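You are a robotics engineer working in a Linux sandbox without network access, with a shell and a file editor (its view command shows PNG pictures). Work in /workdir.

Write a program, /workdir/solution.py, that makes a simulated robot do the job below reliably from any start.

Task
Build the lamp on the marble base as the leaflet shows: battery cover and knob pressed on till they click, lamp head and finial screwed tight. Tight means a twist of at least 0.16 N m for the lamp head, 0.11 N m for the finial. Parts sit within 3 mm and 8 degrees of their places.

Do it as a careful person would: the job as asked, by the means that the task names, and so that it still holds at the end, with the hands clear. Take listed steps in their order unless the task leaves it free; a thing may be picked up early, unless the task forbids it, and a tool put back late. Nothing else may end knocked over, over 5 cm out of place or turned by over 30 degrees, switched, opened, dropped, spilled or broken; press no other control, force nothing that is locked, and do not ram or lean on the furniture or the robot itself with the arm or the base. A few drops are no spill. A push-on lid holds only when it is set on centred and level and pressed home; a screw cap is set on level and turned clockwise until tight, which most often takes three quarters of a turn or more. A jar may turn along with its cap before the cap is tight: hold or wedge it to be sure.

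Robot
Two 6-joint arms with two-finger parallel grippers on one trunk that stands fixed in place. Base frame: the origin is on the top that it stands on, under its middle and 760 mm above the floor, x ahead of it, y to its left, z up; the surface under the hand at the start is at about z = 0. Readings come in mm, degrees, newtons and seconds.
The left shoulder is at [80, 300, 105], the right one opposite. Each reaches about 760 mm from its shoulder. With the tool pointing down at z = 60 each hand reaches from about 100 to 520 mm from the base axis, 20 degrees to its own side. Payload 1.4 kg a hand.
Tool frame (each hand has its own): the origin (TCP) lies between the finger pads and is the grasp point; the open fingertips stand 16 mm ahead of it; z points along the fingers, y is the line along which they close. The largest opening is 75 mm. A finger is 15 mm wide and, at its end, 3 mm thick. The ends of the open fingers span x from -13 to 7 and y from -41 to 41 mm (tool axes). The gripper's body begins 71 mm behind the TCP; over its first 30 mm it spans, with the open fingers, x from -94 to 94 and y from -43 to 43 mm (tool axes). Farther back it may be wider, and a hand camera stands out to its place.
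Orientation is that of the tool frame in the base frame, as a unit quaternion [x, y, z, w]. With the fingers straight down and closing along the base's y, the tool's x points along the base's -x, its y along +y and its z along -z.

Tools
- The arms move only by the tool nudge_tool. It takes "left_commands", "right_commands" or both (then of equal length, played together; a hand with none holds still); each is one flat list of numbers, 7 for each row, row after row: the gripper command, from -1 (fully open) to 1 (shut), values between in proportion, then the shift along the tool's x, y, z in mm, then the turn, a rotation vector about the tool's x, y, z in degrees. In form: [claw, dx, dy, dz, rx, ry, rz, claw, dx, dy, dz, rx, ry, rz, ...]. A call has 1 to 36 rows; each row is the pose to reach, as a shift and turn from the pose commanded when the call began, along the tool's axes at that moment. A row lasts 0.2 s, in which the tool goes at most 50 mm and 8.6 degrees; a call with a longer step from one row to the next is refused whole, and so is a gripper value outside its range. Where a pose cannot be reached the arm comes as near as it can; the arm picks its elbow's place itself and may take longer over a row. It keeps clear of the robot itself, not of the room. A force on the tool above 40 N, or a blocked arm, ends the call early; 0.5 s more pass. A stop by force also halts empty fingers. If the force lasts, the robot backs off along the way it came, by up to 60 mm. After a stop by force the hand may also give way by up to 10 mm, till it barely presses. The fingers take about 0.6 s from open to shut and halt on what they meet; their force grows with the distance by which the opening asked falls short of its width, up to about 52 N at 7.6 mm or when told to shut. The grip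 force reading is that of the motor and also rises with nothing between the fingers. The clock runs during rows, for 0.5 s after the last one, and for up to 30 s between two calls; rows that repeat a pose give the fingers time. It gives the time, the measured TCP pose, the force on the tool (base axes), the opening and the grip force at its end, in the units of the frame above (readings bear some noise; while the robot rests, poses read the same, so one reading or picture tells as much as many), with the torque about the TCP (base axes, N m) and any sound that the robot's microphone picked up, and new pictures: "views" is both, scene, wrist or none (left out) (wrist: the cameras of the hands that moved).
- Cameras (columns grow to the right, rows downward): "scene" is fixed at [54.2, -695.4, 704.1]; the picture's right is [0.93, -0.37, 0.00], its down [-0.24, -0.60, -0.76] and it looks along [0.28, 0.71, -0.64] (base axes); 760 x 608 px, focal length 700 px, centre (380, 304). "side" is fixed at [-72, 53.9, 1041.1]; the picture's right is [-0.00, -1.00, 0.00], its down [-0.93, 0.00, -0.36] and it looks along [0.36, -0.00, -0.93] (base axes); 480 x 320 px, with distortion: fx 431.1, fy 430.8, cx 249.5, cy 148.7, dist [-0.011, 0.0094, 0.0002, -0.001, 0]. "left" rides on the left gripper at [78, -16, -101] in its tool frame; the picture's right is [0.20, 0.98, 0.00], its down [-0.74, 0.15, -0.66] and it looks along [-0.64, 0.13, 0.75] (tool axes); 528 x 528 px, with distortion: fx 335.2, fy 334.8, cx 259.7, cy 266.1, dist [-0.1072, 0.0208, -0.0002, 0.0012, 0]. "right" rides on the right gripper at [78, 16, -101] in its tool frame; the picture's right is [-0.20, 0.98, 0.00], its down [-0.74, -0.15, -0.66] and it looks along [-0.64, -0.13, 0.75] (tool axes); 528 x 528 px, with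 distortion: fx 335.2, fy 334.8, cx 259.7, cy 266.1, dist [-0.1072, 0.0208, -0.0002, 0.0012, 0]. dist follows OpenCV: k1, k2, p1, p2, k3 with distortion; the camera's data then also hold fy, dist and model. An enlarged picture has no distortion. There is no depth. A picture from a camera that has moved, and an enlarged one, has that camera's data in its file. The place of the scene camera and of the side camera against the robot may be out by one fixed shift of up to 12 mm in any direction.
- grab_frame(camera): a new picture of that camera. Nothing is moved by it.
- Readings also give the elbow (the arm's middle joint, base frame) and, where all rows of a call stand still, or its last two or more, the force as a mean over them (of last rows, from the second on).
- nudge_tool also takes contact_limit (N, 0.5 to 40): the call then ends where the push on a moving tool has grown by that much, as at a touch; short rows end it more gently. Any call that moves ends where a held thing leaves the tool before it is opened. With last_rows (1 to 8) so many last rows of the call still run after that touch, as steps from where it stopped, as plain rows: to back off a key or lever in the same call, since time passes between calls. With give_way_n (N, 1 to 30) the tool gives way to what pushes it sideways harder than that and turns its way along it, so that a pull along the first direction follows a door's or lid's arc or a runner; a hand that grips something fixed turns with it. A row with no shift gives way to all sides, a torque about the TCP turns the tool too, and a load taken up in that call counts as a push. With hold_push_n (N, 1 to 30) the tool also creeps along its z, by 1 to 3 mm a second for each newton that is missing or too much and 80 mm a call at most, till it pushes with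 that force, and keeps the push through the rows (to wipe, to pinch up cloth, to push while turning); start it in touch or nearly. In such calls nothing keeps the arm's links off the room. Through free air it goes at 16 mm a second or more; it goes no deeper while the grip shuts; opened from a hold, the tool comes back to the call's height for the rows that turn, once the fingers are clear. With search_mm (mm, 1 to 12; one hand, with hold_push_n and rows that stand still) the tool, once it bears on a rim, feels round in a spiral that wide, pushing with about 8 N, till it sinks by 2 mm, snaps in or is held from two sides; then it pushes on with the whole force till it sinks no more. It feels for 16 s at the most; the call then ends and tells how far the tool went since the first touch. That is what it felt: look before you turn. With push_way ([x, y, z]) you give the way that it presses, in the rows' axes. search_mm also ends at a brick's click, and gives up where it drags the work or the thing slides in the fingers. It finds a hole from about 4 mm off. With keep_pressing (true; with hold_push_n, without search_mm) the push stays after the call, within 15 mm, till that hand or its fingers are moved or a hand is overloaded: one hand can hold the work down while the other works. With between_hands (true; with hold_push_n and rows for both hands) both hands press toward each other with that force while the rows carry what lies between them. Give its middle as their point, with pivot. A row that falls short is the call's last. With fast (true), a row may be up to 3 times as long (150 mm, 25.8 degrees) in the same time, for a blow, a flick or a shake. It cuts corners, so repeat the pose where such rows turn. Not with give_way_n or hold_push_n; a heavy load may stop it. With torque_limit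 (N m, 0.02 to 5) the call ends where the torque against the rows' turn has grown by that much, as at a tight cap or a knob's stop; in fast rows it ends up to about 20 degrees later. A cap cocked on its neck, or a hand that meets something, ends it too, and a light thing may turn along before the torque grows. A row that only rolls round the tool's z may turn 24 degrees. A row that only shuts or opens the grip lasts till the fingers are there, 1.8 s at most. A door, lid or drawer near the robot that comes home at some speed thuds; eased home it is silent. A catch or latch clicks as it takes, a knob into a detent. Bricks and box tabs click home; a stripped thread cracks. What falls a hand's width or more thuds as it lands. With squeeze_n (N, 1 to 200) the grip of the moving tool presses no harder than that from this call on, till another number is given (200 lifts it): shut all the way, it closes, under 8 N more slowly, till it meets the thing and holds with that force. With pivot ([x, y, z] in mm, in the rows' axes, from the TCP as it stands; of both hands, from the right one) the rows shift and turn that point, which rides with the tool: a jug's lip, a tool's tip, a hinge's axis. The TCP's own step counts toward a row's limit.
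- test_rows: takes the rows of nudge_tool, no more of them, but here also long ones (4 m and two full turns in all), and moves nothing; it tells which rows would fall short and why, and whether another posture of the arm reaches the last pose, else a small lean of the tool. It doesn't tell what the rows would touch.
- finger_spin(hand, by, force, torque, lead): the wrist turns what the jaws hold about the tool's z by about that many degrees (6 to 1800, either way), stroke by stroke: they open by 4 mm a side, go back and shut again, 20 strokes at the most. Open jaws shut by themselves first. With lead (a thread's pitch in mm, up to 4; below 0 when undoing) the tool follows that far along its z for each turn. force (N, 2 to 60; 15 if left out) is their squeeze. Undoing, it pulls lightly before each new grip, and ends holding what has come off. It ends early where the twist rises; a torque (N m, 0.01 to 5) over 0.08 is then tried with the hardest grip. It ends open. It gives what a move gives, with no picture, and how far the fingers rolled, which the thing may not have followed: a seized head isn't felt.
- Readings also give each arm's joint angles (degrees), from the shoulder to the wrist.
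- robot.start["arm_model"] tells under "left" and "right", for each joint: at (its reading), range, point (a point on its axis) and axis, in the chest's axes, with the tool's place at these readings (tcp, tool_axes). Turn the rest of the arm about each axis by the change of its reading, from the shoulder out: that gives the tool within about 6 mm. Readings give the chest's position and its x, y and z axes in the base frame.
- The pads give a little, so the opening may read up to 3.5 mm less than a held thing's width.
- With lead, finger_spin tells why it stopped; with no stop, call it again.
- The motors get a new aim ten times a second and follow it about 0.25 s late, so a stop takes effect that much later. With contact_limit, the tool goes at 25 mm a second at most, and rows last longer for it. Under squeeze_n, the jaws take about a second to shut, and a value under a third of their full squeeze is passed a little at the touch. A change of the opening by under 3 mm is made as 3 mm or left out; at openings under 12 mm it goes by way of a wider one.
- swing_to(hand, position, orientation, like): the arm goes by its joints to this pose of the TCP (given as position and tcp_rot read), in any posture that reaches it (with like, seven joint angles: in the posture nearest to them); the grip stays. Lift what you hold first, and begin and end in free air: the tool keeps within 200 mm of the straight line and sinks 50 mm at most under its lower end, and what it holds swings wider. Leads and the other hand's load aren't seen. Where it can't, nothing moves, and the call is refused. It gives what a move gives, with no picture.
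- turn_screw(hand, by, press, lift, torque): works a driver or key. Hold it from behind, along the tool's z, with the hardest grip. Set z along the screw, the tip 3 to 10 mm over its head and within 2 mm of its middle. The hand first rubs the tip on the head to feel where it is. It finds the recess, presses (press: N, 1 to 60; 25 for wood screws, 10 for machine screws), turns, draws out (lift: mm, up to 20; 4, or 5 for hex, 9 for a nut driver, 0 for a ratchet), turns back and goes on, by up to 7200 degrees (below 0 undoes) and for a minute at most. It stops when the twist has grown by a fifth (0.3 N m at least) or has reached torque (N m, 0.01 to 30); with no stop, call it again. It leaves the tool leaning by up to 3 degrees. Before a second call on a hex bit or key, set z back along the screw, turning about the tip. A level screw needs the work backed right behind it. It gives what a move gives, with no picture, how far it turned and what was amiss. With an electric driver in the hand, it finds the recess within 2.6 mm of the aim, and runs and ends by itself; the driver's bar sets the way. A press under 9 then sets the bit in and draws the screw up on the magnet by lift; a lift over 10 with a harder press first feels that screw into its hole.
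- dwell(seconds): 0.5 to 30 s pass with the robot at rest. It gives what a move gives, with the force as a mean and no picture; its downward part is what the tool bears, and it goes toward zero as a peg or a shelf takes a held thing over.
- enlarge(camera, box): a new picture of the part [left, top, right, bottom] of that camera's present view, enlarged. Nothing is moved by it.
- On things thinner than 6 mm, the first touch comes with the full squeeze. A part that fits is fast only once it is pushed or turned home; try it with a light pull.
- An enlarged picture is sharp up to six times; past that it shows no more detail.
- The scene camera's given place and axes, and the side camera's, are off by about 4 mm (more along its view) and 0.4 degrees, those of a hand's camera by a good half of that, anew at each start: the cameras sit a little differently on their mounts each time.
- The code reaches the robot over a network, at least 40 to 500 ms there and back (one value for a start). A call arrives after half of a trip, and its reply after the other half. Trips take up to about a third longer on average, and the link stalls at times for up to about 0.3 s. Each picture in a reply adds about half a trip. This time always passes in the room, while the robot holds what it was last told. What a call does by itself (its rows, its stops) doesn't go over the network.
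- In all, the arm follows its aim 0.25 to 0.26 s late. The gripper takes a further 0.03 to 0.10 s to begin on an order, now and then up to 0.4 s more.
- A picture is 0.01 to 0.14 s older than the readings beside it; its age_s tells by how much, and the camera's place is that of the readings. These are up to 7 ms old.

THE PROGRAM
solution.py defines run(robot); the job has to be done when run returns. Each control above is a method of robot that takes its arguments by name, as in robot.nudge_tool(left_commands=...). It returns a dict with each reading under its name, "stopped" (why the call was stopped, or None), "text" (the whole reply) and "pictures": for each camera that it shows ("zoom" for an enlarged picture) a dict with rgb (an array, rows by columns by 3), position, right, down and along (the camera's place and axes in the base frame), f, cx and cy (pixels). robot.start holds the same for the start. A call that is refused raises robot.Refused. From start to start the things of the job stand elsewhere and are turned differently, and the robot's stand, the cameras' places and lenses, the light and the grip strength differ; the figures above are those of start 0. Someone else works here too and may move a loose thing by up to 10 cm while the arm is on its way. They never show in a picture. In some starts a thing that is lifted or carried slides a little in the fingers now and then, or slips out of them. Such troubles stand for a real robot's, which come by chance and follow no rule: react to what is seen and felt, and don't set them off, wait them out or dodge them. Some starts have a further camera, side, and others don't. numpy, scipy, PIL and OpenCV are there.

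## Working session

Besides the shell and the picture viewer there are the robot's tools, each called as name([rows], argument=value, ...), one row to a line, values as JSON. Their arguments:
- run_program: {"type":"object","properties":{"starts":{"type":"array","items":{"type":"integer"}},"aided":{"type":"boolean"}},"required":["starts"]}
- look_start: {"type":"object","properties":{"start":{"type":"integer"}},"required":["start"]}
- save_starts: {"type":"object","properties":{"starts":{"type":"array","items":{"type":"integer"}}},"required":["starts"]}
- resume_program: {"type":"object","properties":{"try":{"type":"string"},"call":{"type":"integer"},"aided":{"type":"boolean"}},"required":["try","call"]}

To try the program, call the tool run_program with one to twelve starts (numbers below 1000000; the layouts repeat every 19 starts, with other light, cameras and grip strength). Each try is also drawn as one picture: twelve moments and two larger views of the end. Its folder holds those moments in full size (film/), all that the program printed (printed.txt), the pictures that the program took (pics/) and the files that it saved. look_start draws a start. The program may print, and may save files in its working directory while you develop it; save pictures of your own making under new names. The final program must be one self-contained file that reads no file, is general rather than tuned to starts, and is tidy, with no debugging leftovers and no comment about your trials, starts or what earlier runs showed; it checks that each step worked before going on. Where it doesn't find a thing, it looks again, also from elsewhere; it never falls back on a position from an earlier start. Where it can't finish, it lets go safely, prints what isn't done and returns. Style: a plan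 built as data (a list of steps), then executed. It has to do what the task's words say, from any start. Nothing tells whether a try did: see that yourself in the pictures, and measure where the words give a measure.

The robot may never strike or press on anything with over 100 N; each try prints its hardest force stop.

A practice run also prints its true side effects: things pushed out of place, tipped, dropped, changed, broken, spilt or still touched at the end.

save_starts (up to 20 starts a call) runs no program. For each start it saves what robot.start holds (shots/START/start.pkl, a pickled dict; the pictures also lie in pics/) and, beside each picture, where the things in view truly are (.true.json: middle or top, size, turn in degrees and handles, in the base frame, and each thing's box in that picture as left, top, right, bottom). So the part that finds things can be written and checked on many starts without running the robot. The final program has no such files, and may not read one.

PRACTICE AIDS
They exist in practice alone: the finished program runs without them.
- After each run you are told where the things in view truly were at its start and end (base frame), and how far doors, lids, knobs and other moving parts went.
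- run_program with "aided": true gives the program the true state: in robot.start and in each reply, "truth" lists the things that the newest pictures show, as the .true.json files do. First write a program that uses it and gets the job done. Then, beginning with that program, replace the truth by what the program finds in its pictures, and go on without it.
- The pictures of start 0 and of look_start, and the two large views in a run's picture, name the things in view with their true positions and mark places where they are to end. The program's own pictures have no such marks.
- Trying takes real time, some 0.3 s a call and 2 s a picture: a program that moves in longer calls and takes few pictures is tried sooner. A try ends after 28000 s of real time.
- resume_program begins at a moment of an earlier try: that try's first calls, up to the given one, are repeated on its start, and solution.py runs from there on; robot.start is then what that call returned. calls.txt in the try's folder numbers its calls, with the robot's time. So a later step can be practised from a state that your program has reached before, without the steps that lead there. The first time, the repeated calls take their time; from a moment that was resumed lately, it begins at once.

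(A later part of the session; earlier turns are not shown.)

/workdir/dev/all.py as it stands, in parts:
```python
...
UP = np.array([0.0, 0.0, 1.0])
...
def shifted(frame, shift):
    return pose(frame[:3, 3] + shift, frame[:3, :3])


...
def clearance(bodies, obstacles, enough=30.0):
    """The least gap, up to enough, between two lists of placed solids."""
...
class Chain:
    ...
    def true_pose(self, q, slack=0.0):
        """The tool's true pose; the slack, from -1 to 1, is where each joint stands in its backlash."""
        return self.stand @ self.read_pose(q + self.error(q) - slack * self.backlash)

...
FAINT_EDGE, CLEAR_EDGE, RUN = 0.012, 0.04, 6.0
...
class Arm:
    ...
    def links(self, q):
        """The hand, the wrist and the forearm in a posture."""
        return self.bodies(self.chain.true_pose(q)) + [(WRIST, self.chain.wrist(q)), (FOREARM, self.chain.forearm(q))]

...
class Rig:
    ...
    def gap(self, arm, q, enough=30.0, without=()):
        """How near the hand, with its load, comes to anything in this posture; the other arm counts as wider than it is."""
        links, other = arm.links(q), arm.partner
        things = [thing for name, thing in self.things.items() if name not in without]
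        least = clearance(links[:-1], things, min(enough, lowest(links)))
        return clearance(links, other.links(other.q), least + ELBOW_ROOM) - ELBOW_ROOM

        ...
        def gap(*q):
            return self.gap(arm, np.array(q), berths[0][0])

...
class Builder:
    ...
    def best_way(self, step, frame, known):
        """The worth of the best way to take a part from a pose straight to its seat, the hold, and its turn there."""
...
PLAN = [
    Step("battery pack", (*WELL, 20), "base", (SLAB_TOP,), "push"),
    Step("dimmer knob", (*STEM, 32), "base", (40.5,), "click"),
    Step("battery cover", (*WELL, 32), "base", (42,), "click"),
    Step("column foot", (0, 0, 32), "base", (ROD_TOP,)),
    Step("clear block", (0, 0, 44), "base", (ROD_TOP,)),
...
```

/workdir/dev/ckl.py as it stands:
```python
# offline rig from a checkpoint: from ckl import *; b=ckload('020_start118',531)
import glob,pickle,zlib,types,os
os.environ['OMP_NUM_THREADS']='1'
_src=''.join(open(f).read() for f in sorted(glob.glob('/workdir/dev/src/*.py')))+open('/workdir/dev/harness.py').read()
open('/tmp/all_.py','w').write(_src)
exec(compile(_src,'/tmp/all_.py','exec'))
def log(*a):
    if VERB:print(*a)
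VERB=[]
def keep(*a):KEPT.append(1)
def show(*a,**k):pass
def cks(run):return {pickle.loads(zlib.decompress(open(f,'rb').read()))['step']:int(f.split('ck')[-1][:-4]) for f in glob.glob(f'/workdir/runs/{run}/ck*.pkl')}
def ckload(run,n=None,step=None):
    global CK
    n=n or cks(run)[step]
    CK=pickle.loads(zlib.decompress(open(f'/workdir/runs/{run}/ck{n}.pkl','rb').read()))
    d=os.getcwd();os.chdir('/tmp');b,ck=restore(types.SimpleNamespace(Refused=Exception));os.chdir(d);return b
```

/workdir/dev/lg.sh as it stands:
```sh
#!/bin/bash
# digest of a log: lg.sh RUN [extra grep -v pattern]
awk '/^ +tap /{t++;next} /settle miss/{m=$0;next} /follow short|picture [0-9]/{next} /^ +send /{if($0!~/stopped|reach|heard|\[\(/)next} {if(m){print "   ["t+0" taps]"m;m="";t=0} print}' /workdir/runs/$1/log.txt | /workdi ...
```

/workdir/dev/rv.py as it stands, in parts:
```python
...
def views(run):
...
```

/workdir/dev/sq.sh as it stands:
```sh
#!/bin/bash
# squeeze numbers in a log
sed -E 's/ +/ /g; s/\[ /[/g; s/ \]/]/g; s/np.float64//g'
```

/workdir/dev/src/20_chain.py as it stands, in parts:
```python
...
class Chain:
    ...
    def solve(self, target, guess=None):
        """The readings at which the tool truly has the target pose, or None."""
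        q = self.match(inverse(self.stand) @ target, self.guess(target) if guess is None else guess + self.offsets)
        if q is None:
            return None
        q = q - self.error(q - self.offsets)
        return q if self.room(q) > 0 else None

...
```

```bash
cd /workdir/dev; cat src/20_chain.py src/25_hand.py; grep -B1 "HALT left" ../runs/023_start138/log.txt | grep send | ./sq.sh | cut -c1-200; cat > t43.py <<'E'
from ckl import *
import ckl
b=ckload('023_start138',step=14);st=PLAN[14]
w,h,yaw=b.best_way(st,b.things['finial'][1],{})
tool=b.things['finial'][1]@h.grip;a=h.arm
for z in (0,10,20,30,40):
    T=shifted(tool,z*UP);q=a.chain.solve(T);print(z,T[:3,3],q,'gap',b.rig.gap(a,q,without=['finial']),[round(clearance([l],[b.things['left foot']]),1) for l in a.links(q)])
print(a.chain.points,a.chain.low if hasattr(a.chain,'low') else '')
E
python3 t43.py
```

```text
# ---------------------------------------------------------------- kinematics

JOINTS = [0, 1, 3, 4, 5, 6]
USUAL_BACKLASH = np.array([0.16, 0.05, 0.04, 0.05, 0.11, 0.07])
USUAL_SAG = np.array([0.0, 0.0, 0.6, 0.0, 0.7, 0.0])
HAND_MASS_CENTRE = np.array([-50.0, 0.0, -115.0])
LEVER = 150.0


class Chain:
    """An arm's kinematics, with the errors between its readings and its true pose."""

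    def __init__(self, model, chest):
        self.at = np.array(model["at"], float)[JOINTS]
        self.limits = np.array(model["range"], float)[JOINTS]
        self.points = apply(chest, np.array(model["point"])[JOINTS])
        self.axes = unit(np.array(model["axis"], float)[JOINTS]) @ chest[:3, :3].T
        self.tool = chest @ pose(model["tcp"], Rotation.from_matrix(np.array(model["tool_axes"]).T).as_matrix())
        self.offsets = np.zeros(6)
        self.sag, self.backlash = USUAL_SAG, USUAL_BACKLASH
        self.stand = self.mount = np.eye(4)

    def frames(self, q):
        """The tool's pose, and a point and the axis of every joint."""
        rotation, shift, points, axes = np.eye(3), np.zeros(3), [], []
        for point, axis, angle in zip(self.points, self.axes, q - self.at):
            points.append(rotation @ point + shift)
            axes.append(rotation @ axis)
            rotation = rotation @ turn(axis * angle)
            shift = points[-1] - rotation @ point
        return pose(shift, rotation) @ self.tool, np.array(points), np.array(axes)

    def read_pose(self, q):
        return self.frames(q)[0]

    def jacobian(self, q, point=None):
        """The shift of a point on the tool and the tool's turn for one degree of each joint."""
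        tool, points, axes = self.frames(q)
        point = tool[:3, 3] if point is None else point
        return np.vstack([np.radians(np.cross(axes, point - points)).T, axes.T])

    def loads(self, q):
        """The lever, in units of 100 mm, of the weight that each joint bears."""
        tool, points, axes = self.frames(q)
        reaches = apply(tool, HAND_MASS_CENTRE) - points
        reaches[1] += (points[2] - points[1]) / 2
        return (reaches[:, 0] * axes[:, 1] - reaches[:, 1] * axes[:, 0]) / 100

    def wrist(self, q):
        """The pose of the wrist, which is the one that the tool would have with the last two joints straight."""
        return self.stand @ self.read_pose(np.r_[(q + self.offsets)[:4], 90, 0])

    def forearm(self, q):
        """The pose of the forearm, with its x from the elbow to the wrist."""
        _, points, axes = self.frames(q + self.offsets)
        along = unit(points[3] - points[2])
        return self.stand @ pose(points[2], np.c_[along, axes[2], np.cross(along, axes[2])])

    def error(self, q):
        """The true joint angles less the read ones: fixed offsets, and the sag under the hand's weight."""
        return self.offsets + self.sag * self.loads(q)

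    def true_pose(self, q, slack=0.0):
        """The tool's true pose; the slack, from -1 to 1, is where each joint stands in its backlash."""
        return self.stand @ self.read_pose(q + self.error(q) - slack * self.backlash)

    def solve(self, target, guess=None):
        """The readings at which the tool truly has the target pose, or None."""
        q = self.match(inverse(self.stand) @ target, self.guess(target) if guess is None else guess + self.offsets)
        if q is None:
            return None
        q = q - self.error(q - self.offsets)
        return q if self.room(q) > 0 else None

    def match(self, target, guess):
        q = np.array(guess, float)
        weights = np.r_[1, 1, 1, np.full(3, np.radians(LEVER))]
        for _ in range(25):
            tool = self.read_pose(q)
            miss = weights * np.r_[(target - tool)[:3, 3], turn_of(target @ inverse(tool))]
            if np.linalg.norm(miss) < 0.02:
                return q
            slope = weights[:, None] * self.jacobian(q)
            step = np.linalg.solve(slope.T @ slope + 1e-3 * np.eye(6), slope.T @ miss)
            q += step * min(1, 35 / np.abs(step).max(), 0.6 * q[2] / max(-step[2], 1e-6))
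        return None

    def room(self, q):
        """How far the joints are from their ends, less what leading them against friction takes."""
        return np.minimum(q - self.limits[:, 0], self.limits[:, 1] - q).min() - 2.5

    def guess(self, target):
        """A plain posture that faces the target."""
        bearing = heading_of(apply(target, [-45, 0, -165]) - self.points[0])
        roll = wrap(heading_of(target[:3, 1]) - 90 - bearing)
        return np.array([bearing * np.sign(self.axes[0, 2]), 20, 90, 45, 90, roll * np.sign(self.axes[5] @ -self.tool[:3, 2])])


# ---------------------------------------------------------------- the hand's shape

PAD = np.array([0.0, 0.0, 9.0])
TIP_CORNERS = np.array([[6.5, 0, 16], [-5, 0, 16]])
FINGER_OUTLINE = [(6.5, 16, 3), (-5, 16, 3), (-52, -32, 19), (-60, -58, 27), (6.5, -58, 27)]
FINGER_HEEL = [(-50, -32, 19), (-94, -46, 24), (-94, -71, 27), (6.5, -71, 27), (6.5, -50, 25)]
FINGERS = {
    sign: Solid([np.array([[x, sign * y, z] for x, z, thick in outline for y in (0, thick)])
                 for outline in (FINGER_OUTLINE, FINGER_HEEL)], spacing=5)
    for sign in (1, -1)}
PALM = Solid([box(101, 82, -88, -64, (-43.5, 0)), lathe([(29, -195), (29, -88)], 12, (-45, 0))], spacing=10)
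CAMERA = Solid([apply(pose([78, 0, -101], turn([0, -40, 0])), box(34, 70, -30, 0)), box(90, 40, -135, -105, (28, 0))],
               spacing=10)
WRIST = Solid([box(60, 62, -205, -133, (-113, 0)), box(85, 90, -272, -195, (-55, 0))], spacing=15)
FOREARM = Solid([np.array([[x, y, z] for x, z in ((-40, -40), (-40, 40), (50, 95), (290, 40), (290, -40)) for y in (-45, 45)])],
                spacing=20)


@dataclass
class ArmState:
    """What an arm read at one moment."""
    chain: Chain
    q: np.ndarray
    slack: np.ndarray
    opening: float

    def tool(self):
        return self.chain.true_pose(self.q, self.slack)

    def bodies(self):
        return hand_bodies(self.tool(), self.opening) + [(WRIST, self.chain.wrist(self.q))]


def hand_bodies(tool, opening):
    return [(PALM, tool)] + [(FINGERS[sign], tool @ pose([0, sign * opening / 2, 0])) for sign in FINGERS]
 send left 7 1705.0 [190.9 247.84 50.03] lag [-0.73 1.29 5.28 -5.91 1.67 -0.43] F [-1.9, 0.4, 1.2] 36.0 
 send left 7 1747.3 [192.9 251.72 67.18] lag [-1.31 2.26 8.26 -10.41 -2.41 -2.01] F [-0.8, -0.5, 2.0] 36.0 
 send left 7 1779.0 [189.23 249.91 63.01] lag [-0.31 2.58 7.73 -10.07 1.6 -0.53] F [0.1, 0.1, 1.0] 36.0 
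 send left 7 1814.6 [191.68 252.34 66.48] lag [-0.92 2.78 7.89 -10.68 -2.32 -2.11] F [-0.7, -0.7, 1.3] 36.0 
 send left 7 1850.0 [193.34 251.01 63.85] lag [-1.18 1.87 7.51 -9.59 -2.34 -1.98] F [-1.0, -1.5, 0.6] 36.0 
 send left 7 1882.7 [193.04 251.18 67.97] lag [-1.81 2.29 8.29 -10.81 -2.78 -3.1] F [0.4, 0.2, 1.0] 36.0 
0 [190.46 249.73  26.27] [ 63.37 -35.33 157.38  61.86 135.31  94.75] gap 2.9646759496313067 [np.float64(10.5), np.float64(10.1), 30.0, np.float64(20.0), 30.0, 30.0]
10 [190.46 249.73  36.27] [ 63.33 -36.29 155.36  64.78 135.31  94.7 ] gap 9.572800314834517 [np.float64(10.5), np.float64(10.1), 30.0, np.float64(20.0), 30.0, 30.0]
20 [190.46 249.73  46.27] [ 63.3  -37.04 153.29  67.55 135.31  94.65] gap 10.104081247049606 [np.float64(10.6), np.float64(10.1), 30.0, np.float64(20.0), 30.0, 30.0]
30 [190.46 249.73  56.27] [ 63.27 -37.62 151.19  70.19 135.31  94.6 ] gap 10.102758662942733 [np.float64(10.6), np.float64(10.1), 30.0, np.float64(20.0), 30.0, 30.0]
40 [190.46 249.73  66.27] [ 63.23 -38.03 149.04  72.71 135.32  94.55] gap 10.101301705017747 [np.float64(10.6), np.float64(10.1), 30.0, np.float64(20.0), 30.0, 30.0]
[[ 59.8 299.9  64.1]
 [ 79.8 299.6 105. ]
 [191.8 298.3 344.1]
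 [443.8 295.3 355.4]
 [482.5 294.8 281. ]
 [442.6 294.8 246.1]] 
```

```bash
cd /workdir/dev; cat > t44.py <<'E'
from ckl import *
R=[]
for d in sorted(glob.glob('/workdir/runs/02[03]_*')):
    run=d.split('/')[-1];b=ckload(run,step=0);f=open(d+'/views.pkl','rb');k=0
    while True:
        try:v=pickle.load(f)
        except EOFError:break
        a=b.rig.arms[v['side']];q,_,a.opening=v['states'][a.side]
        if q[2]>125:
            L=a.links(q);R.append((run[-3:],k,a.side[0],q.round(),[round(float(clearance([l],[b.things[a.side+' foot']],60))) for l in L[:-1]],a.chain.true_pose(q)[:3,3].round()))
        k+=1
R.sort(key=lambda r:min(r[4]))
for r in R[:22]:print(*r)
print(a.chain.limits.T)
E
python3 t44.py | ./sq.sh
```

```text
130 202 l [53. -44. 139. 50. 103. 19.] [60, 60, 60, -18, 60] [190. 157. 112.]
130 201 l [64. -39. 152. 36. 119. 32.] [46, 60, 60, 6, 60] [195. 148. 51.]
138 266 l [63. -38. 150. 73. 137. 95.] [9, 8, 60, 18, 60] [192. 253. 67.]
138 267 l [63. -38. 150. 73. 137. 95.] [9, 8, 60, 18, 60] [192. 253. 67.]
140 251 l [12. -45. 153. 21. 97. 7.] [60, 60, 60, 8, 60] [288. 278. 64.]
138 276 l [64. -38. 149. 73. 137. 96.] [11, 9, 60, 20, 60] [193. 251. 68.]
138 277 l [64. -38. 149. 73. 137. 96.] [11, 9, 60, 20, 60] [193. 251. 68.]
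130 200 l [64. -38. 150. 38. 119. 33.] [48, 60, 60, 10, 60] [197. 145. 61.]
138 251 l [63. -38. 149. 72. 135. 94.] [11, 10, 60, 20, 60] [190. 248. 64.]
138 252 l [63. -38. 149. 72. 135. 94.] [11, 10, 60, 20, 60] [190. 248. 64.]
138 256 l [63. -38. 149. 73. 137. 95.] [12, 10, 60, 21, 60] [194. 250. 71.]
138 257 l [63. -38. 149. 73. 137. 95.] [12, 10, 60, 21, 60] [194. 250. 71.]
138 261 l [63. -38. 149. 73. 135. 94.] [10, 10, 60, 20, 60] [189. 249. 65.]
138 262 l [63. -38. 149. 73. 135. 94.] [10, 10, 60, 20, 60] [189. 249. 65.]
138 271 l [64. -38. 149. 72. 137. 95.] [12, 10, 60, 21, 60] [193. 250. 67.]
138 272 l [64. -38. 149. 72. 137. 95.] [12, 10, 60, 21, 60] [193. 250. 67.]
148 82 r [-16. -33. 148. 35. 109. 26.] [60, 60, 60, 10, 60] [270. -389. 56.]
148 83 r [-16. -33. 148. 35. 109. 26.] [60, 60, 60, 10, 60] [270. -389. 56.]
130 75 r [34. -41. 148. 52. 123. 57.] [30, 60, 26, 11, 60] [227. -271. 63.]
122 228 l [37. -44. 155. 17. 94. 2.] [60, 60, 60, 12, 60] [260. 181. 59.]
122 229 l [37. -41. 163. 5. 94. 2.] [39, 60, 60, 12, 34] [258. 179. 21.]
122 230 l [38. -45. 154. 18. 92. 2.] [60, 60, 60, 12, 60] [255. 174. 64.]
[[-148. -88. 2. -88. 2. -118.]
 [173. 118. 175. 88. 178. 118.]]
```

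View /workdir/runs/023_start150/film.png

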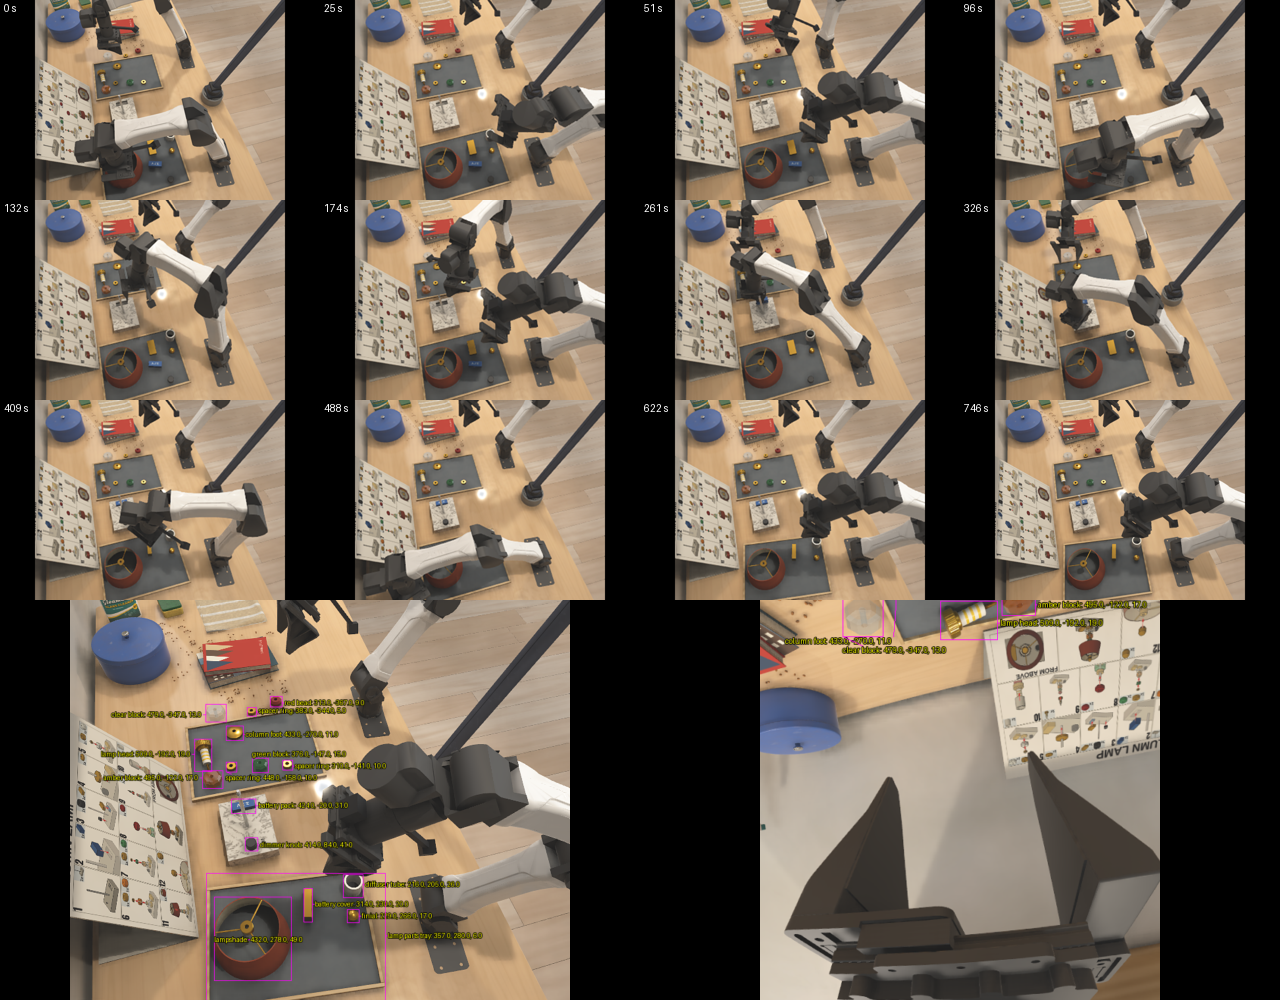

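```bash
cd /workdir/dev; W=170 ./lg.sh 023_start150 "cameras|^ +File|~~|weight|watch|lamp seen|swing|^ \[|^cover|fingers" | awk '/^level/{print} /found batt|found dim/{print} /STEP battery pack/{p=1} p' | uniq | head -70
```

```text
level 0.09291542648747354 0.3796310144467754 [(array([425.14, 31.82]), 5.309783445586092)] 
level 0.12159018090596438 0.4653062969382835 [(array([424.23, 32.71]), 5.464241212715092), (array([371.86, 264.8]), 5.422801155416718), (array([393.2 , -201.89]), 3.55548
 found battery cover [324.96 208.44 5.03] 94 1 0.7
 found battery pack [322.55 280.59 5.23] 168 0 0.63
 found dimmer knob [272.74 347.45 4.94] 0 1 0.52
STEP battery pack
 way -14.229343318567759 ('left', 15, (-4.0)) relay -inf
 review battery pack 0.76
 review dimmer knob 0.53
 review battery cover 0.78
 locate battery pack [1.26 -0.15 -0.86] [-0. 0. -0.14] support 0.76 0.41
 locate battery pack [1.34 -0.14 0.2] [-0. 0. -0.11] support 0.67 0.32
 inspect battery pack [0.61 0.13 -0.62] [0.34 0.37 -0.19] held y -0.35 support 0.76
 sight [0.4 -1.2 0.88] [0.46 -0.18 -0.16] support [0.73 0.67] off [-5.27 5.08 49.66] lean 2.0 [40, 41]
 sight [0.33 0.41 -0.3] [-0.05 -0.16 -0.22] support [0.69 0.71] off [0.8 0.84 35.17] lean 0.7 [42, 43]
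 sight [-0.27 0.02 -0.14] [0. 0.06 -0.1] support [0.7 0.71] off [-0.46 0.52 35.81] lean 0.3 [44, 45]
 sight [-0.37 0.32 -0.64] [0.27 0.87 0.09] support [0.75 0.56] off [-0.04 0.16 29.] lean 0.7 [46, 47]
 lowered [0.34 -0.23 7.86] wanted [-0. -0. 0.]
 press 14 
 sight [-0.43 0. 0.11] [-0.28 -0.01 0.1] support [0.58 0.73] off [-0.21 0.04 20.31] lean 0.4 [48, 49]
 sight [-0.15 -0.05 0.47] [-0.42 -0.5 0.04] support [0.68 0.67] off [-0.16 -0.03 20.47] lean 0.7 [50, 51]
 CHECK battery pack [-0.16 -0.03 0.47] 0.7
CHECKPOINT 121 next step 1 [] wall 1432 cpu 202
STEP dimmer knob
 way -12.086597813447687 ('left', 8, (-5.5)) relay -inf
 review dimmer knob 0.43
 locate dimmer knob [0.64 1.65 0.4] [0. 0. 0.] support 0.41 0.06
 locate dimmer knob [0.84 0.27 0.39] [0. 0. 0.] support 0.42 0.13
 inspect dimmer knob [-0.63 0.9 0.11] [-0.27 -1.07 0.04] held y 0.45 support 0.55
 sight [0.11 -1.61 0.63] [0.01 0.51 -0.] support [0.4 0.52] off [1.17 -4.4 63.12] lean 0.6 [56, 57]
 sight [-0.57 0.33 -0.42] [-0.1 0.44 -0.] support [0.53 0.41] off [-0.33 0.27 45.79] lean 0.3 [58, 59]
 sight [0.27 0.73 0.04] [0.26 -0.03 0.01] support [0.42 0.51] off [0.61 0.64 39.22] lean 1.0 [60, 61]
 lowered [0.42 0.87 1.62] wanted [0. -0. -0.]
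 press 14 
 send left 9 372.2 [418.94 84.88 52.34] lag [0.04 0.05 -0.03 -0.02 -0.5 0.06] F [1.2, 0.4, 3.8] 22.7 [('heard', 'snap')]
 press 24 snap
 sight [0.15 0.18 0.21] [0.26 -0.24 -0.] support [0.56 0.5] off [0.17 0.17 32.21] lean 0.4 [62, 63]
 CHECK dimmer knob [0.17 0.17 0.21] 0.4
CHECKPOINT 157 next step 2 [] wall 1626 cpu 224
STEP battery cover
 way -16.681248577926 ('left', 15, (-4.4)) relay -inf
 review battery cover 0.8
 review finial 0.72
 locate battery cover [1.8 -2.22 -0.41] [-0. 0. -0.28] support 0.69 0.46
 locate battery cover [-0.29 0.04 -0.04] [0. -0. -0.2] support 0.03 0.15
TROUBLE the battery cover is not where it was [' if hold.arm.settle(self.locate(hold.arm, name, 2) @ hold.grip, PAD, (1.3, 1.2, 1.5, 2)) > 3:', ' File "solution.py", line
 review diffuser tube 0.81
 review finial 0.57
 found battery cover [342.08 209.11 4.93] 89 0 0.33
 way -17.969791000731714 ('left', 15, (-5.7)) relay -inf
 review battery cover 0.38
 review finial 0.7
 locate battery cover [0.43 -1.18 0.3] [0. -0. -0.76] support 0.24 0.35
TROUBLE the battery cover is not where it was [' hold.arm.glide(shifted(self.locate(hold.arm, name, 7) @ hold.grip, 1.5 * UP))', ' File "solution.py", line 1596, in locat
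 review diffuser tube 0.78
 review finial 0.57
 found battery cover [341.65 209.77 5.] 87 0 0.26
 way -17.8720304843121 ('left', 15, (-5.6)) relay -inf
 review battery cover 0.37
 review finial 0.67
 locate battery cover [1.51 -1.73 0.47] [0. -0. -0.13] support 0.31 0.4
TROUBLE the battery cover is not where it was [' hold.arm.glide(shifted(self.locate(hold.arm, name, 7) @ hold.grip, 1.5 * UP))', ' File "solution.py", line 1596, in locat
 review diffuser tube 0.82
 review finial 0.62
 found battery cover [526.6 338.58 -0.04] 118 0 0.36
 way -inf ('left', 8, (-26.8)) relay -33.05871347801775
 review lampshade 0.15
 review green block 0.61
 marks 0.66 0.38
 found lampshade [437.57 279.55 5.19] 118 0 0.64
```

```bash
cd /workdir/dev; R=../runs/023_start150; awk '/STEP battery cover/{p=1} p' $R/log.txt | grep -E "picture|send|locate" | head -12 | ./sq.sh | cut -c1-160; cat > wide.py <<'E'
import sys,pickle,cv2,numpy as np
# wide.py RUN n n ... : raw pictures side by side (overlay if there is one)
import os
run='/workdir/runs/'+sys.argv[1];want=[int(a) for a in sys.argv[2:]];f=open(run+'/views.pkl','rb');I={}
for k in range(max(want)+1):
    d=pickle.load(f)
    if k in want:
        p=f'{run}/v{k:03d}.jpg';im=cv2.imread(p) if os.path.exists(p) else cv2.imdecode(d['picture']['rgb'],1)[...,::-1]
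        im=cv2.resize(im,(400,400),interpolation=cv2.INTER_AREA);cv2.putText(im,str(k),(5,20),0,.6,(0,255,255),2);I[k]=im
L=[I[k] for k in want];c=min(len(L),3 if len(L) in(5,6,9) else 4)
L+=[np.zeros_like(L[0])]*(-len(L)%c)
cv2.imwrite('/tmp/m.png',np.vstack([np.hstack(L[i:i+c]) for i in range(0,len(L),c)]))
E
python3 wide.py 023_start150 64 65 66 70
```

```text
 send left 30 384.6 [323.86 209.54 65.18] lag [-0.64 -1.16 0.87 -0.7 -0.85 -0.91] F [2.2, -1.6, 0.8] 41.7 
 picture 64 left
 picture 65 left
 locate battery cover [1.8 -2.22 -0.41] [-0. 0. -0.28] support 0.69 0.46
 send left 6 387.3 [325.83 210.25 25.91] lag [0.03 0.65 0.78 -0.75 -0.7 0.11] F [-0.2, -0.3, 1.3] 41.7 
 picture 66 left
 locate battery cover [-0.29 0.04 -0.04] [0. -0. -0.2] support 0.03 0.15
TROUBLE the battery cover is not where it was [' if hold.arm.settle(self.locate(hold.arm, name, 2) @ hold.grip, PAD, (1.3, 1.2, 1.5, 2)) > 3:', ' File "solution
 send left 7 390.9 [325.65 210.14 70.37] lag [-0.06 -1.19 -1.24 0.87 -0.1 0.05] F [-1.0, 0.4, -1.9] 41.7 
 send right 24 396.5 [277.85 -260.81 290.95] lag [-0.66 -0.59 -0.88 0.79 -0.82 -0.79] F [-1.2, 1.6, -2.7] 75.0 
 send left 15 400.2 [279.97 265.08 295.04] lag [-0.16 -0.31 -1.11 0.99 1. 1.] F [-0.5, 0.2, -3.1] 41.7 
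 send left 10 405.9 [222.32 191.05 151.94] lag [0.61 0.51 0.63 1.09 -0.83 0.29] F [0.9, 0.7, 1.7] 41.7 
```

View /tmp/m.png

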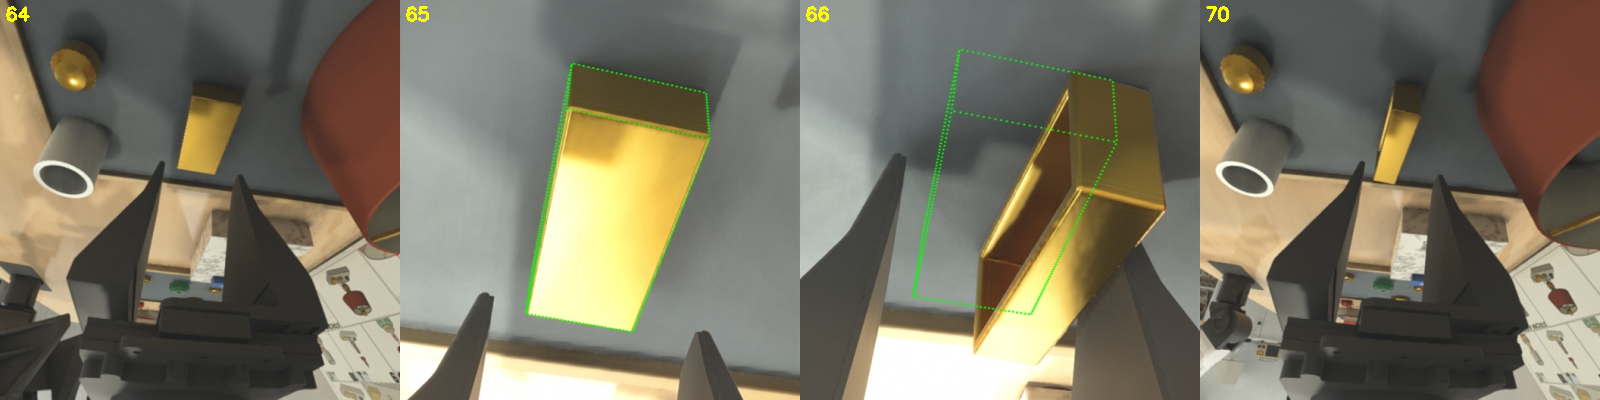

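```bash
cd /workdir/dev; X="cameras|^ +File|~~|weight|watch|lamp seen|swing|^cover|review"; W=150 ./lg.sh 023_start150 "$X" | awk '/found lampshade .437/{p=1} p' | head -24; echo; echo ==145; W=150 ./lg.sh 023_start145 "$X|fingers|^ \[" | awk '/STEP battery pack/{p=1} /STEP dimmer/{p=0} /STEP battery cover/{p=1} p' | head -56
```

```text
 found lampshade [437.57 279.55 5.19] 118 0 0.64
 found diffuser tube [221.39 206.82 6.] 0 0 0.69
 found finial [234.18 268.25 5.34] 0 0 0.41
TROUBLE the battery cover is not in sight [' self.attempt(step)', ' File "solution.py", line 2002, in attempt']
 found battery cover [325.61 231.36 5.] 80 0 0.27
 way -17.792383066285975 ('left', 22, (-5.9)) relay -inf
 locate battery cover [-3.1 0.53 0.6] [-0. -0. -0.18] support 0.19 0.22
TROUBLE the battery cover is not where it was [' hold.arm.glide(shifted(self.locate(hold.arm, name, 7) @ hold.grip, 1.5 * UP))', ' File "solution.py",
Traceback (most recent call last):
<run_path>.Trouble: the battery cover could not be fitted


==145
STEP battery pack
 way -25.277240155980053 ('left', 15, (-15.0)) relay -23.965074269249698
 locate battery pack [2.95 3.2 -1.32] [-0. -0. 0.91] support 0.59 0.31
 locate battery pack [1.51 0.44 0.61] [-0. 0. 0.39] support 0.63 0.3
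 inspect battery pack [0.35 -0.19 0.19] [-0.41 1.86 -0.16] held y 0.27 support 0.82
 way -15.447886886969588 ('right', 15, (-6.1)) relay -inf
 locate battery pack [-2.19 5.69 -1.37] [0. -0. -0.86] support 0.7 0.47
 locate battery pack [1.34 2.68 -0.56] [-0. -0. -0.06] support 0.82 0.57
 inspect battery pack [0.24 -0.27 -0.64] [0.35 0.31 -0.01] held y -0.3 support 0.8
 sight [-2.1 -0.22 1.4] [0.08 -0.09 -0.42] support [0.65 0.63] off [-2.15 0.97 52.85] lean 0.4 [59, 60]
 sight [-0.51 -0.18 -1.04] [-0.11 0.6 -0.31] support [0.73 0.59] off [-0.99 0.13 36.26] lean 0.7 [61, 62]
 sight [-0.37 0.2 -0.65] [0.1 0.4 0.3] support [0.55 0.71] off [0.06 -0.02 26.87] lean 1.4 [63, 64]
 lowered [0.09 -0.01 5.66] wanted [-0. 0. 0.]
 press 14 
 sight [-0.47 -0.04 0.43] [-0.64 -0.9 0.3] support [0.68 0.61] off [-0.31 -0.15 22.29] lean 1.1 [65, 66]
 press 24 
 sight [0.43 0.32 0.56] [-0.1 -0.11 0.16] support [0.64 0.68] off [-0.37 -0.19 22.23] lean 1.2 [67, 68]
 press 34 
 sight [0.22 -0.11 0.03] [0.02 -0.05 0.14] support [0.68 0.65] off [-0.38 -0.09 22.26] lean 1.2 [69, 70]
 press 42 
 sight [0.25 -0.15 -0.1] [0.1 -0.18 0.49] support [0.68 0.66] off [-0.12 -0.21 22.16] lean 1.2 [71, 72]
TROUBLE the battery pack does not go home [' self.press(arm, step, yaw)', ' File "solution.py", line 1883, in press']
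 sight [-0.13 -0.34 2.11] [-0.46 -0.74 -0.44] support [0.77 0.73] off [-0.1 -0.35 22.11] lean 0.9 [73, 74]
 locate battery pack [0.63 -0.17 -0.54] [-0. -0. -0.23] support 0.77 0.5
 locate battery pack [2.19 0.21 -0.68] [0. 0. 0.01] support 0.77 0.55
 lowered [2.18 0.47 0.58] wanted [-0. 0. 0.]
 press 14 
 sight [-1.54 -0.85 1.14] [-0.64 0.5 -0.58] support [0.5 0.71] off [0.8 -0.57 21.56] lean 1.0 [78, 79]
 press 24 
 sight [-0.12 -0.45 0.91] [-0.27 0.23 -0.5] support [0.69 0.58] off [0.89 -0.97 21.46] lean 1.0 [80, 81]
 press 34 
 sight [-0.42 0.26 0.1] [-0.12 0.03 -0.42] support [0.58 0.69] off [0.84 -1.12 21.53] lean 1.1 [82, 83]
 press 42 
 sight [-0.27 0.09 0.09] [-0. 0.05 -0.05] support [0.69 0.57] off [0.75 -1.16 21.52] lean 1.1 [84, 85]
TROUBLE the battery pack does not go home [' self.press(arm, step, yaw)', ' File "solution.py", line 1883, in press']
 sight [-0.27 0.2 2.22] [0.74 -1.15 1.35] support [0.77 0.62] off [-0.29 0.17 22.22] lean 1.4 [86, 87]
 locate battery pack [0.49 0.21 -0.76] [-0. -0. 0.18] support 0.76 0.49
 locate battery pack [1.55 0.11 -0.26] [-0. -0. -0.06] support 0.66 0.55
 lowered [1.2 0.18 0.39] wanted [-0. 0. 0.]
 press 14 
 sight [-0.2 -0.45 0.77] [-0.2 0.44 -0.11] support [0.45 0.7] off [1.07 -0.27 21.09] lean 0.3 [91, 92]
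 sight [-0.31 -0.02 1.86] [0.65 -0.18 -0.59] support [0.68 0.65] off [-0.3 -0.05 21.86] lean 0.7 [93, 94]
 CHECK battery pack [-0.3 -0.05 1.86] 0.7
CHECKPOINT 219 next step 1 [] wall 1833 cpu 268
STEP battery cover
 way -16.64843748461789 ('left', 15, (-4.3)) relay -inf
 locate battery cover [1.22 -2.14 -0.66] [-0. -0. -0.32] support 0.74 0.49
 locate battery cover [-0.06 -0.29 -0.02] [-0. -0. 0.46] support 0.04 0.31
TROUBLE the battery cover is not where it was [' if hold.arm.settle(self.locate(hold.arm, name, 2) @ hold.grip, PAD, (1.3, 1.2, 1.5, 2)) > 3:', ' File
 found battery cover [342.1 190.26 5.19] 81 1 0.31
 way -17.680027612045727 ('left', 15, (-5.3)) relay -inf
 locate battery cover [1.66 1.49 -0.54] [-0. -0. 0.56] support 0.42 0.52
TROUBLE the battery cover is not where it was [' hold.arm.glide(shifted(self.locate(hold.arm, name, 7) @ hold.grip, 1.5 * UP))', ' File "solution.py",
 found battery cover [341.67 190.79 5.22] 81 0 0.32
 way -17.50164989850198 ('left', 15, (-5.2)) relay -inf
 locate battery cover [-4.19 1.67 0.44] [-0. -0. 1.02] support 0.09 0.25
```

```bash
cd /workdir/dev; X="cameras|^ +File|~~|watch|lamp seen|swing|^cover|review"; W=150 ./lg.sh 023_start144 "$X" | awk '/STEP first ring/{p=1} p' | head -10; echo ...;  W=150 ./lg.sh 023_start144 "$X" | awk '/STEP third ring/{p=1} p' | head -36
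```

```text
STEP first ring
 way -15.333635350549102 ('right', 40, (-10.2)) relay -inf
 locate first ring [2.69 0.37 1.22] [-0. 0. 0.] support 0.58 0.17
 locate first ring [1.98 -0.06 0.16] [-0. 0. 0.] support 0.57 0.19
 [8 taps] settle miss [2.24 -0.53 -0.24 -0.54 -0.13 0.05]
 fingers right 660.8 30.6 15.5 [246.55 -259.13 24.18] 
TROUBLE the fingers missed the first ring [' self.close(name, hold)', ' File "solution.py", line 1614, in close']
 fingers right 662.2 37.4 0.1 [247.17 -259.26 24.09] 
 found first ring [246.25 -254.51 4.89] 0 0 0.76
 way -20.10033085915124 ('right', 40, (-14.9)) relay -inf
...
STEP third ring
 way -9.844265071778253 ('right', 40, (-4.7)) relay -inf
 locate third ring [4.44 0.88 -1.27] [0. 0. -0.] support 0.62 0.21
 locate third ring [1.8 -0.05 -0.29] [0. 0. -0.] support 0.57 0.3
 [1 taps] settle miss [0.6 1. -0.62 -0.08 0.2 -0.1]
 fingers right 957.9 23.0 15.1 [504.22 -212.92 20.45] 
 inspect third ring [0.18 -2.17 -0.43] [-0.45 0.06 0.39] held y -1.12 support 0.59
 sight [-1.72 -0.58 2.65] [-0.25 0.29 -0.01] support [0.61 0.67] off [-1.54 -0.44 191.85] lean 0.4 [158, 159]
 [8 taps] settle miss [-0.06 -0.23 -0.59 0.21 -0.11 -0.27]
 sight [-0.39 0.24 0.75] [-0.01 0.04 0.] support [0.68 0.57] off [-0.29 0.5 176.34] lean 0.3 [160, 161]
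 [7 taps] settle miss [-1.64 -1.73 -4.1 0.65 -0.48 -0.16]
 sight [-0.43 -0.38 -0.6] [-2.54 3.61 -0.05] support [0.65 0.58] off [1.31 1.24 168.5] lean 5.2 [162, 163]
 lowered [4.48 3.21 27.16] wanted [0. 0. -0.]
 weight third ring 0.68
 fingers right 1007.4 31.0 0.0 [418.65 27.81 169.93] 
 sight [0.01 0.1 2.56] [-0.07 -0.15 -0.] support [0.09 0.09] off [0.02 0.1 136.56] lean 0.2 [164, 165]
 sight [-0.12 0.03 -1.14] [-0.03 -0.03 0.] support [0.02 0.02] off [-0.12 0.04 132.86] lean 0.0 [166, 167]
 sight [-1.34 -1.47 0.85] [0.53 0.02 0.] support [0.14 0.07] off [3.02 1.85 162.01] lean 4.4 [168, 169]
TROUBLE the third ring is not on the lamp [' self.check(step)', ' File "solution.py", line 1993, in check']
 sight [0.2 0.06 1.32] [0.02 0.03 -0.] support [0. 0.] off [0.21 0.04 135.32] lean 0.0 [170, 171]
 sight [0.37 0.02 1.41] [-0.03 -0. -0.] support [0.04 0.01] off [0.37 -0.01 135.41] lean 0.0 [172, 173]
 sight [-1.16 -0.52 1.17] [0.35 -0.17 0.] support [0.12 0.04] off [3.28 2.78 162.33] lean 4.4 [174, 175]
 found third ring [512.36 307.4 16.99] 132 90 0.41
 way -26.730722256594454 ('left', 98, (-21.2)) relay -24.05044956670226
 [1 taps] settle miss [1.16 0.49 0.45 -0.28 -0.23 -0.25]
 fingers left 1098.3 25.6 15.0 [515.82 308.03 25.43] 
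 HALT left 1101.0 [517.56 307.52 51.48] F [-0.3, -0.6, -0.6] 0.0 stopped in row 4 (left hand): the held thing left the tool
TROUBLE the left arm stopped in row 4 (left hand): the held thing left the tool [' self.halt(self.reply["stopped"].split(";")[0])', ' File "solution.p
 fingers left 1105.0 0.0 0.0 [517.58 307.52 51.66] 
 weight third ring 0.4
 fingers left 1106.5 31.0 0.1 [517.59 307.44 51.66] 
 found diffuser tube [242.97 179.73 5.08] 0 0 0.81
 found finial [256.94 294.37 5.33] 0 0 0.55
 found third ring [568.01 -51.19 12.02] 103 90 0.33
 way -inf None relay -inf
TROUBLE no grip takes the third ring to its seat [' hold, yaw = self.fetch(step)', ' File "solution.py", line 1779, in fetch']
```

```bash
cd /workdir/dev; R=../runs/023_start144; awk '/STEP third ring/{p=1} p' $R/log.txt | awk '/picture 161/{p=1} p' | grep -E "send|settle" | head -26 | ./sq.sh | cut -c1-130; awk '/STEP first ring/{p=1} p' $R/log.txt | grep picture | head -3;  python3 wide.py 023_start144 157 160 161 162 163 168 169 $(awk '/STEP first ring/{p=1} p' $R/log.txt | grep picture | sed -n 3p | awk '{print $2}')
```

```text
 settle miss [0.33 -0.47 -1.34 0.22 -0.16 -0.27]
 send right 4 989.8 [417.37 27.37 191.39] lag [0.04 0.02 -0. -0.01 0.02 -0.63] F [-0.1, -0.2, 0.2] 23.0 
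 settle miss [0.05 -0.04 -1.49 0.51 0.06 -0.7]
 settle miss [0.05 -0.04 -6.49 0.51 0.06 -0.7]
 send right 4 991.5 [416.98 27.44 188.] lag [-0.06 0.28 -0. 0.04 0.05 0.53] F [0.9, 1.0, 0.9] 23.0 
 settle miss [0.58 -0.09 -3.07 0.39 -0.55 0.12]
 send right 4 993.1 [417.25 27.3 187.15] lag [0. 0.2 0.03 -0.07 -0. -0.06] F [0.0, 0.2, -0.3] 23.0 
 settle miss [0.3 0.1 -2.21 0.66 -0.5 -0.16]
 send right 4 994.8 [417.82 27.79 183.03] lag [-0.12 -0.3 0. 0.01 0.01 -0.] F [-0.4, -0.8, -1.4] 23.0 
 settle miss [-0.17 -0.31 1.94 1.01 -0.87 -0.16]
 send right 4 996.4 [417.3 27.34 186.79] lag [0. 0.24 0.01 -0.01 -0. -0.1] F [-1.5, -0.2, -0.6] 23.0 
 settle miss [0.26 0.06 -1.85 0.69 -0.53 -0.16]
 settle miss [0.26 0.06 -6.85 0.69 -0.53 -0.16]
 send right 4 998.0 [419.18 29.11 184.07] lag [-0.01 -0.08 1.32 0.11 0. 0.1] F [1.8, 1.5, 2.5] 22.7 
 settle miss [-1.63 -1.72 -4.13 0.65 -0.48 -0.16]
 send right 4 999.7 [419.18 29.12 184.04] lag [0.14 -0. 0.61 -0.06 0.02 -0.01] F [-1.5, -0.7, 0.0] 22.7 
 settle miss [-1.64 -1.73 -4.1 0.65 -0.48 -0.16]
 send right 18 1005.9 [420.34 29.73 176.] lag [0.54 0.51 2.09 -0.3 1.06 -0.19] F [0.8, 0.0, 4.7] 23.0 
 send right 7 1009.6 [385.11 3.84 203.48] lag [0.56 -1.28 0.91 1.06 1.12 0.79] F [2.8, 1.8, 1.5] 31.0 
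 send left 6 1015.9 [430.38 190.88 271.67] lag [-0.64 0.87 -0.8 0.67 -1.57 -0.97] F [-3.9, -2.1, -3.6] 36.4 
 send right 10 1019.5 [384.09 -31.63 260.6] lag [-0.26 0.42 -0.32 0.47 1.13 0.94] F [-2.3, -3.3, -3.4] 31.0 
 send left 12 1025.7 [399.49 167.8 330.11] lag [0.7 -0.7 -1.6 1.36 1.14 1.18] F [0.3, 0.6, -0.9] 36.4 
 send right 7 1028.6 [383.01 -32.34 286.71] lag [0.51 0.9 -0.93 1.16 1.4 1.06] F [-1.1, -2.6, -2.6] 31.0 
 send left 14 1036.5 [374.23 152.98 267.42] lag [-0.57 -0.69 0.47 -0.69 -1.12 -0.2] F [2.5, -1.0, 2.9] 36.4 
 send right 7 1039.5 [349.87 -80.76 321.49] lag [-0.05 -1.33 -0.59 0.67 -0.25 -0.47] F [-1.4, -0.1, -2.7] 31.0 
 send left 12 1045.2 [345.16 136.34 333.66] lag [0.5 0.87 -1.53 1.28 0.78 0.91] F [-1.8, 1.5, -3.6] 36.4 
  picture 98 right
  picture 99 right
  picture 100 right
```

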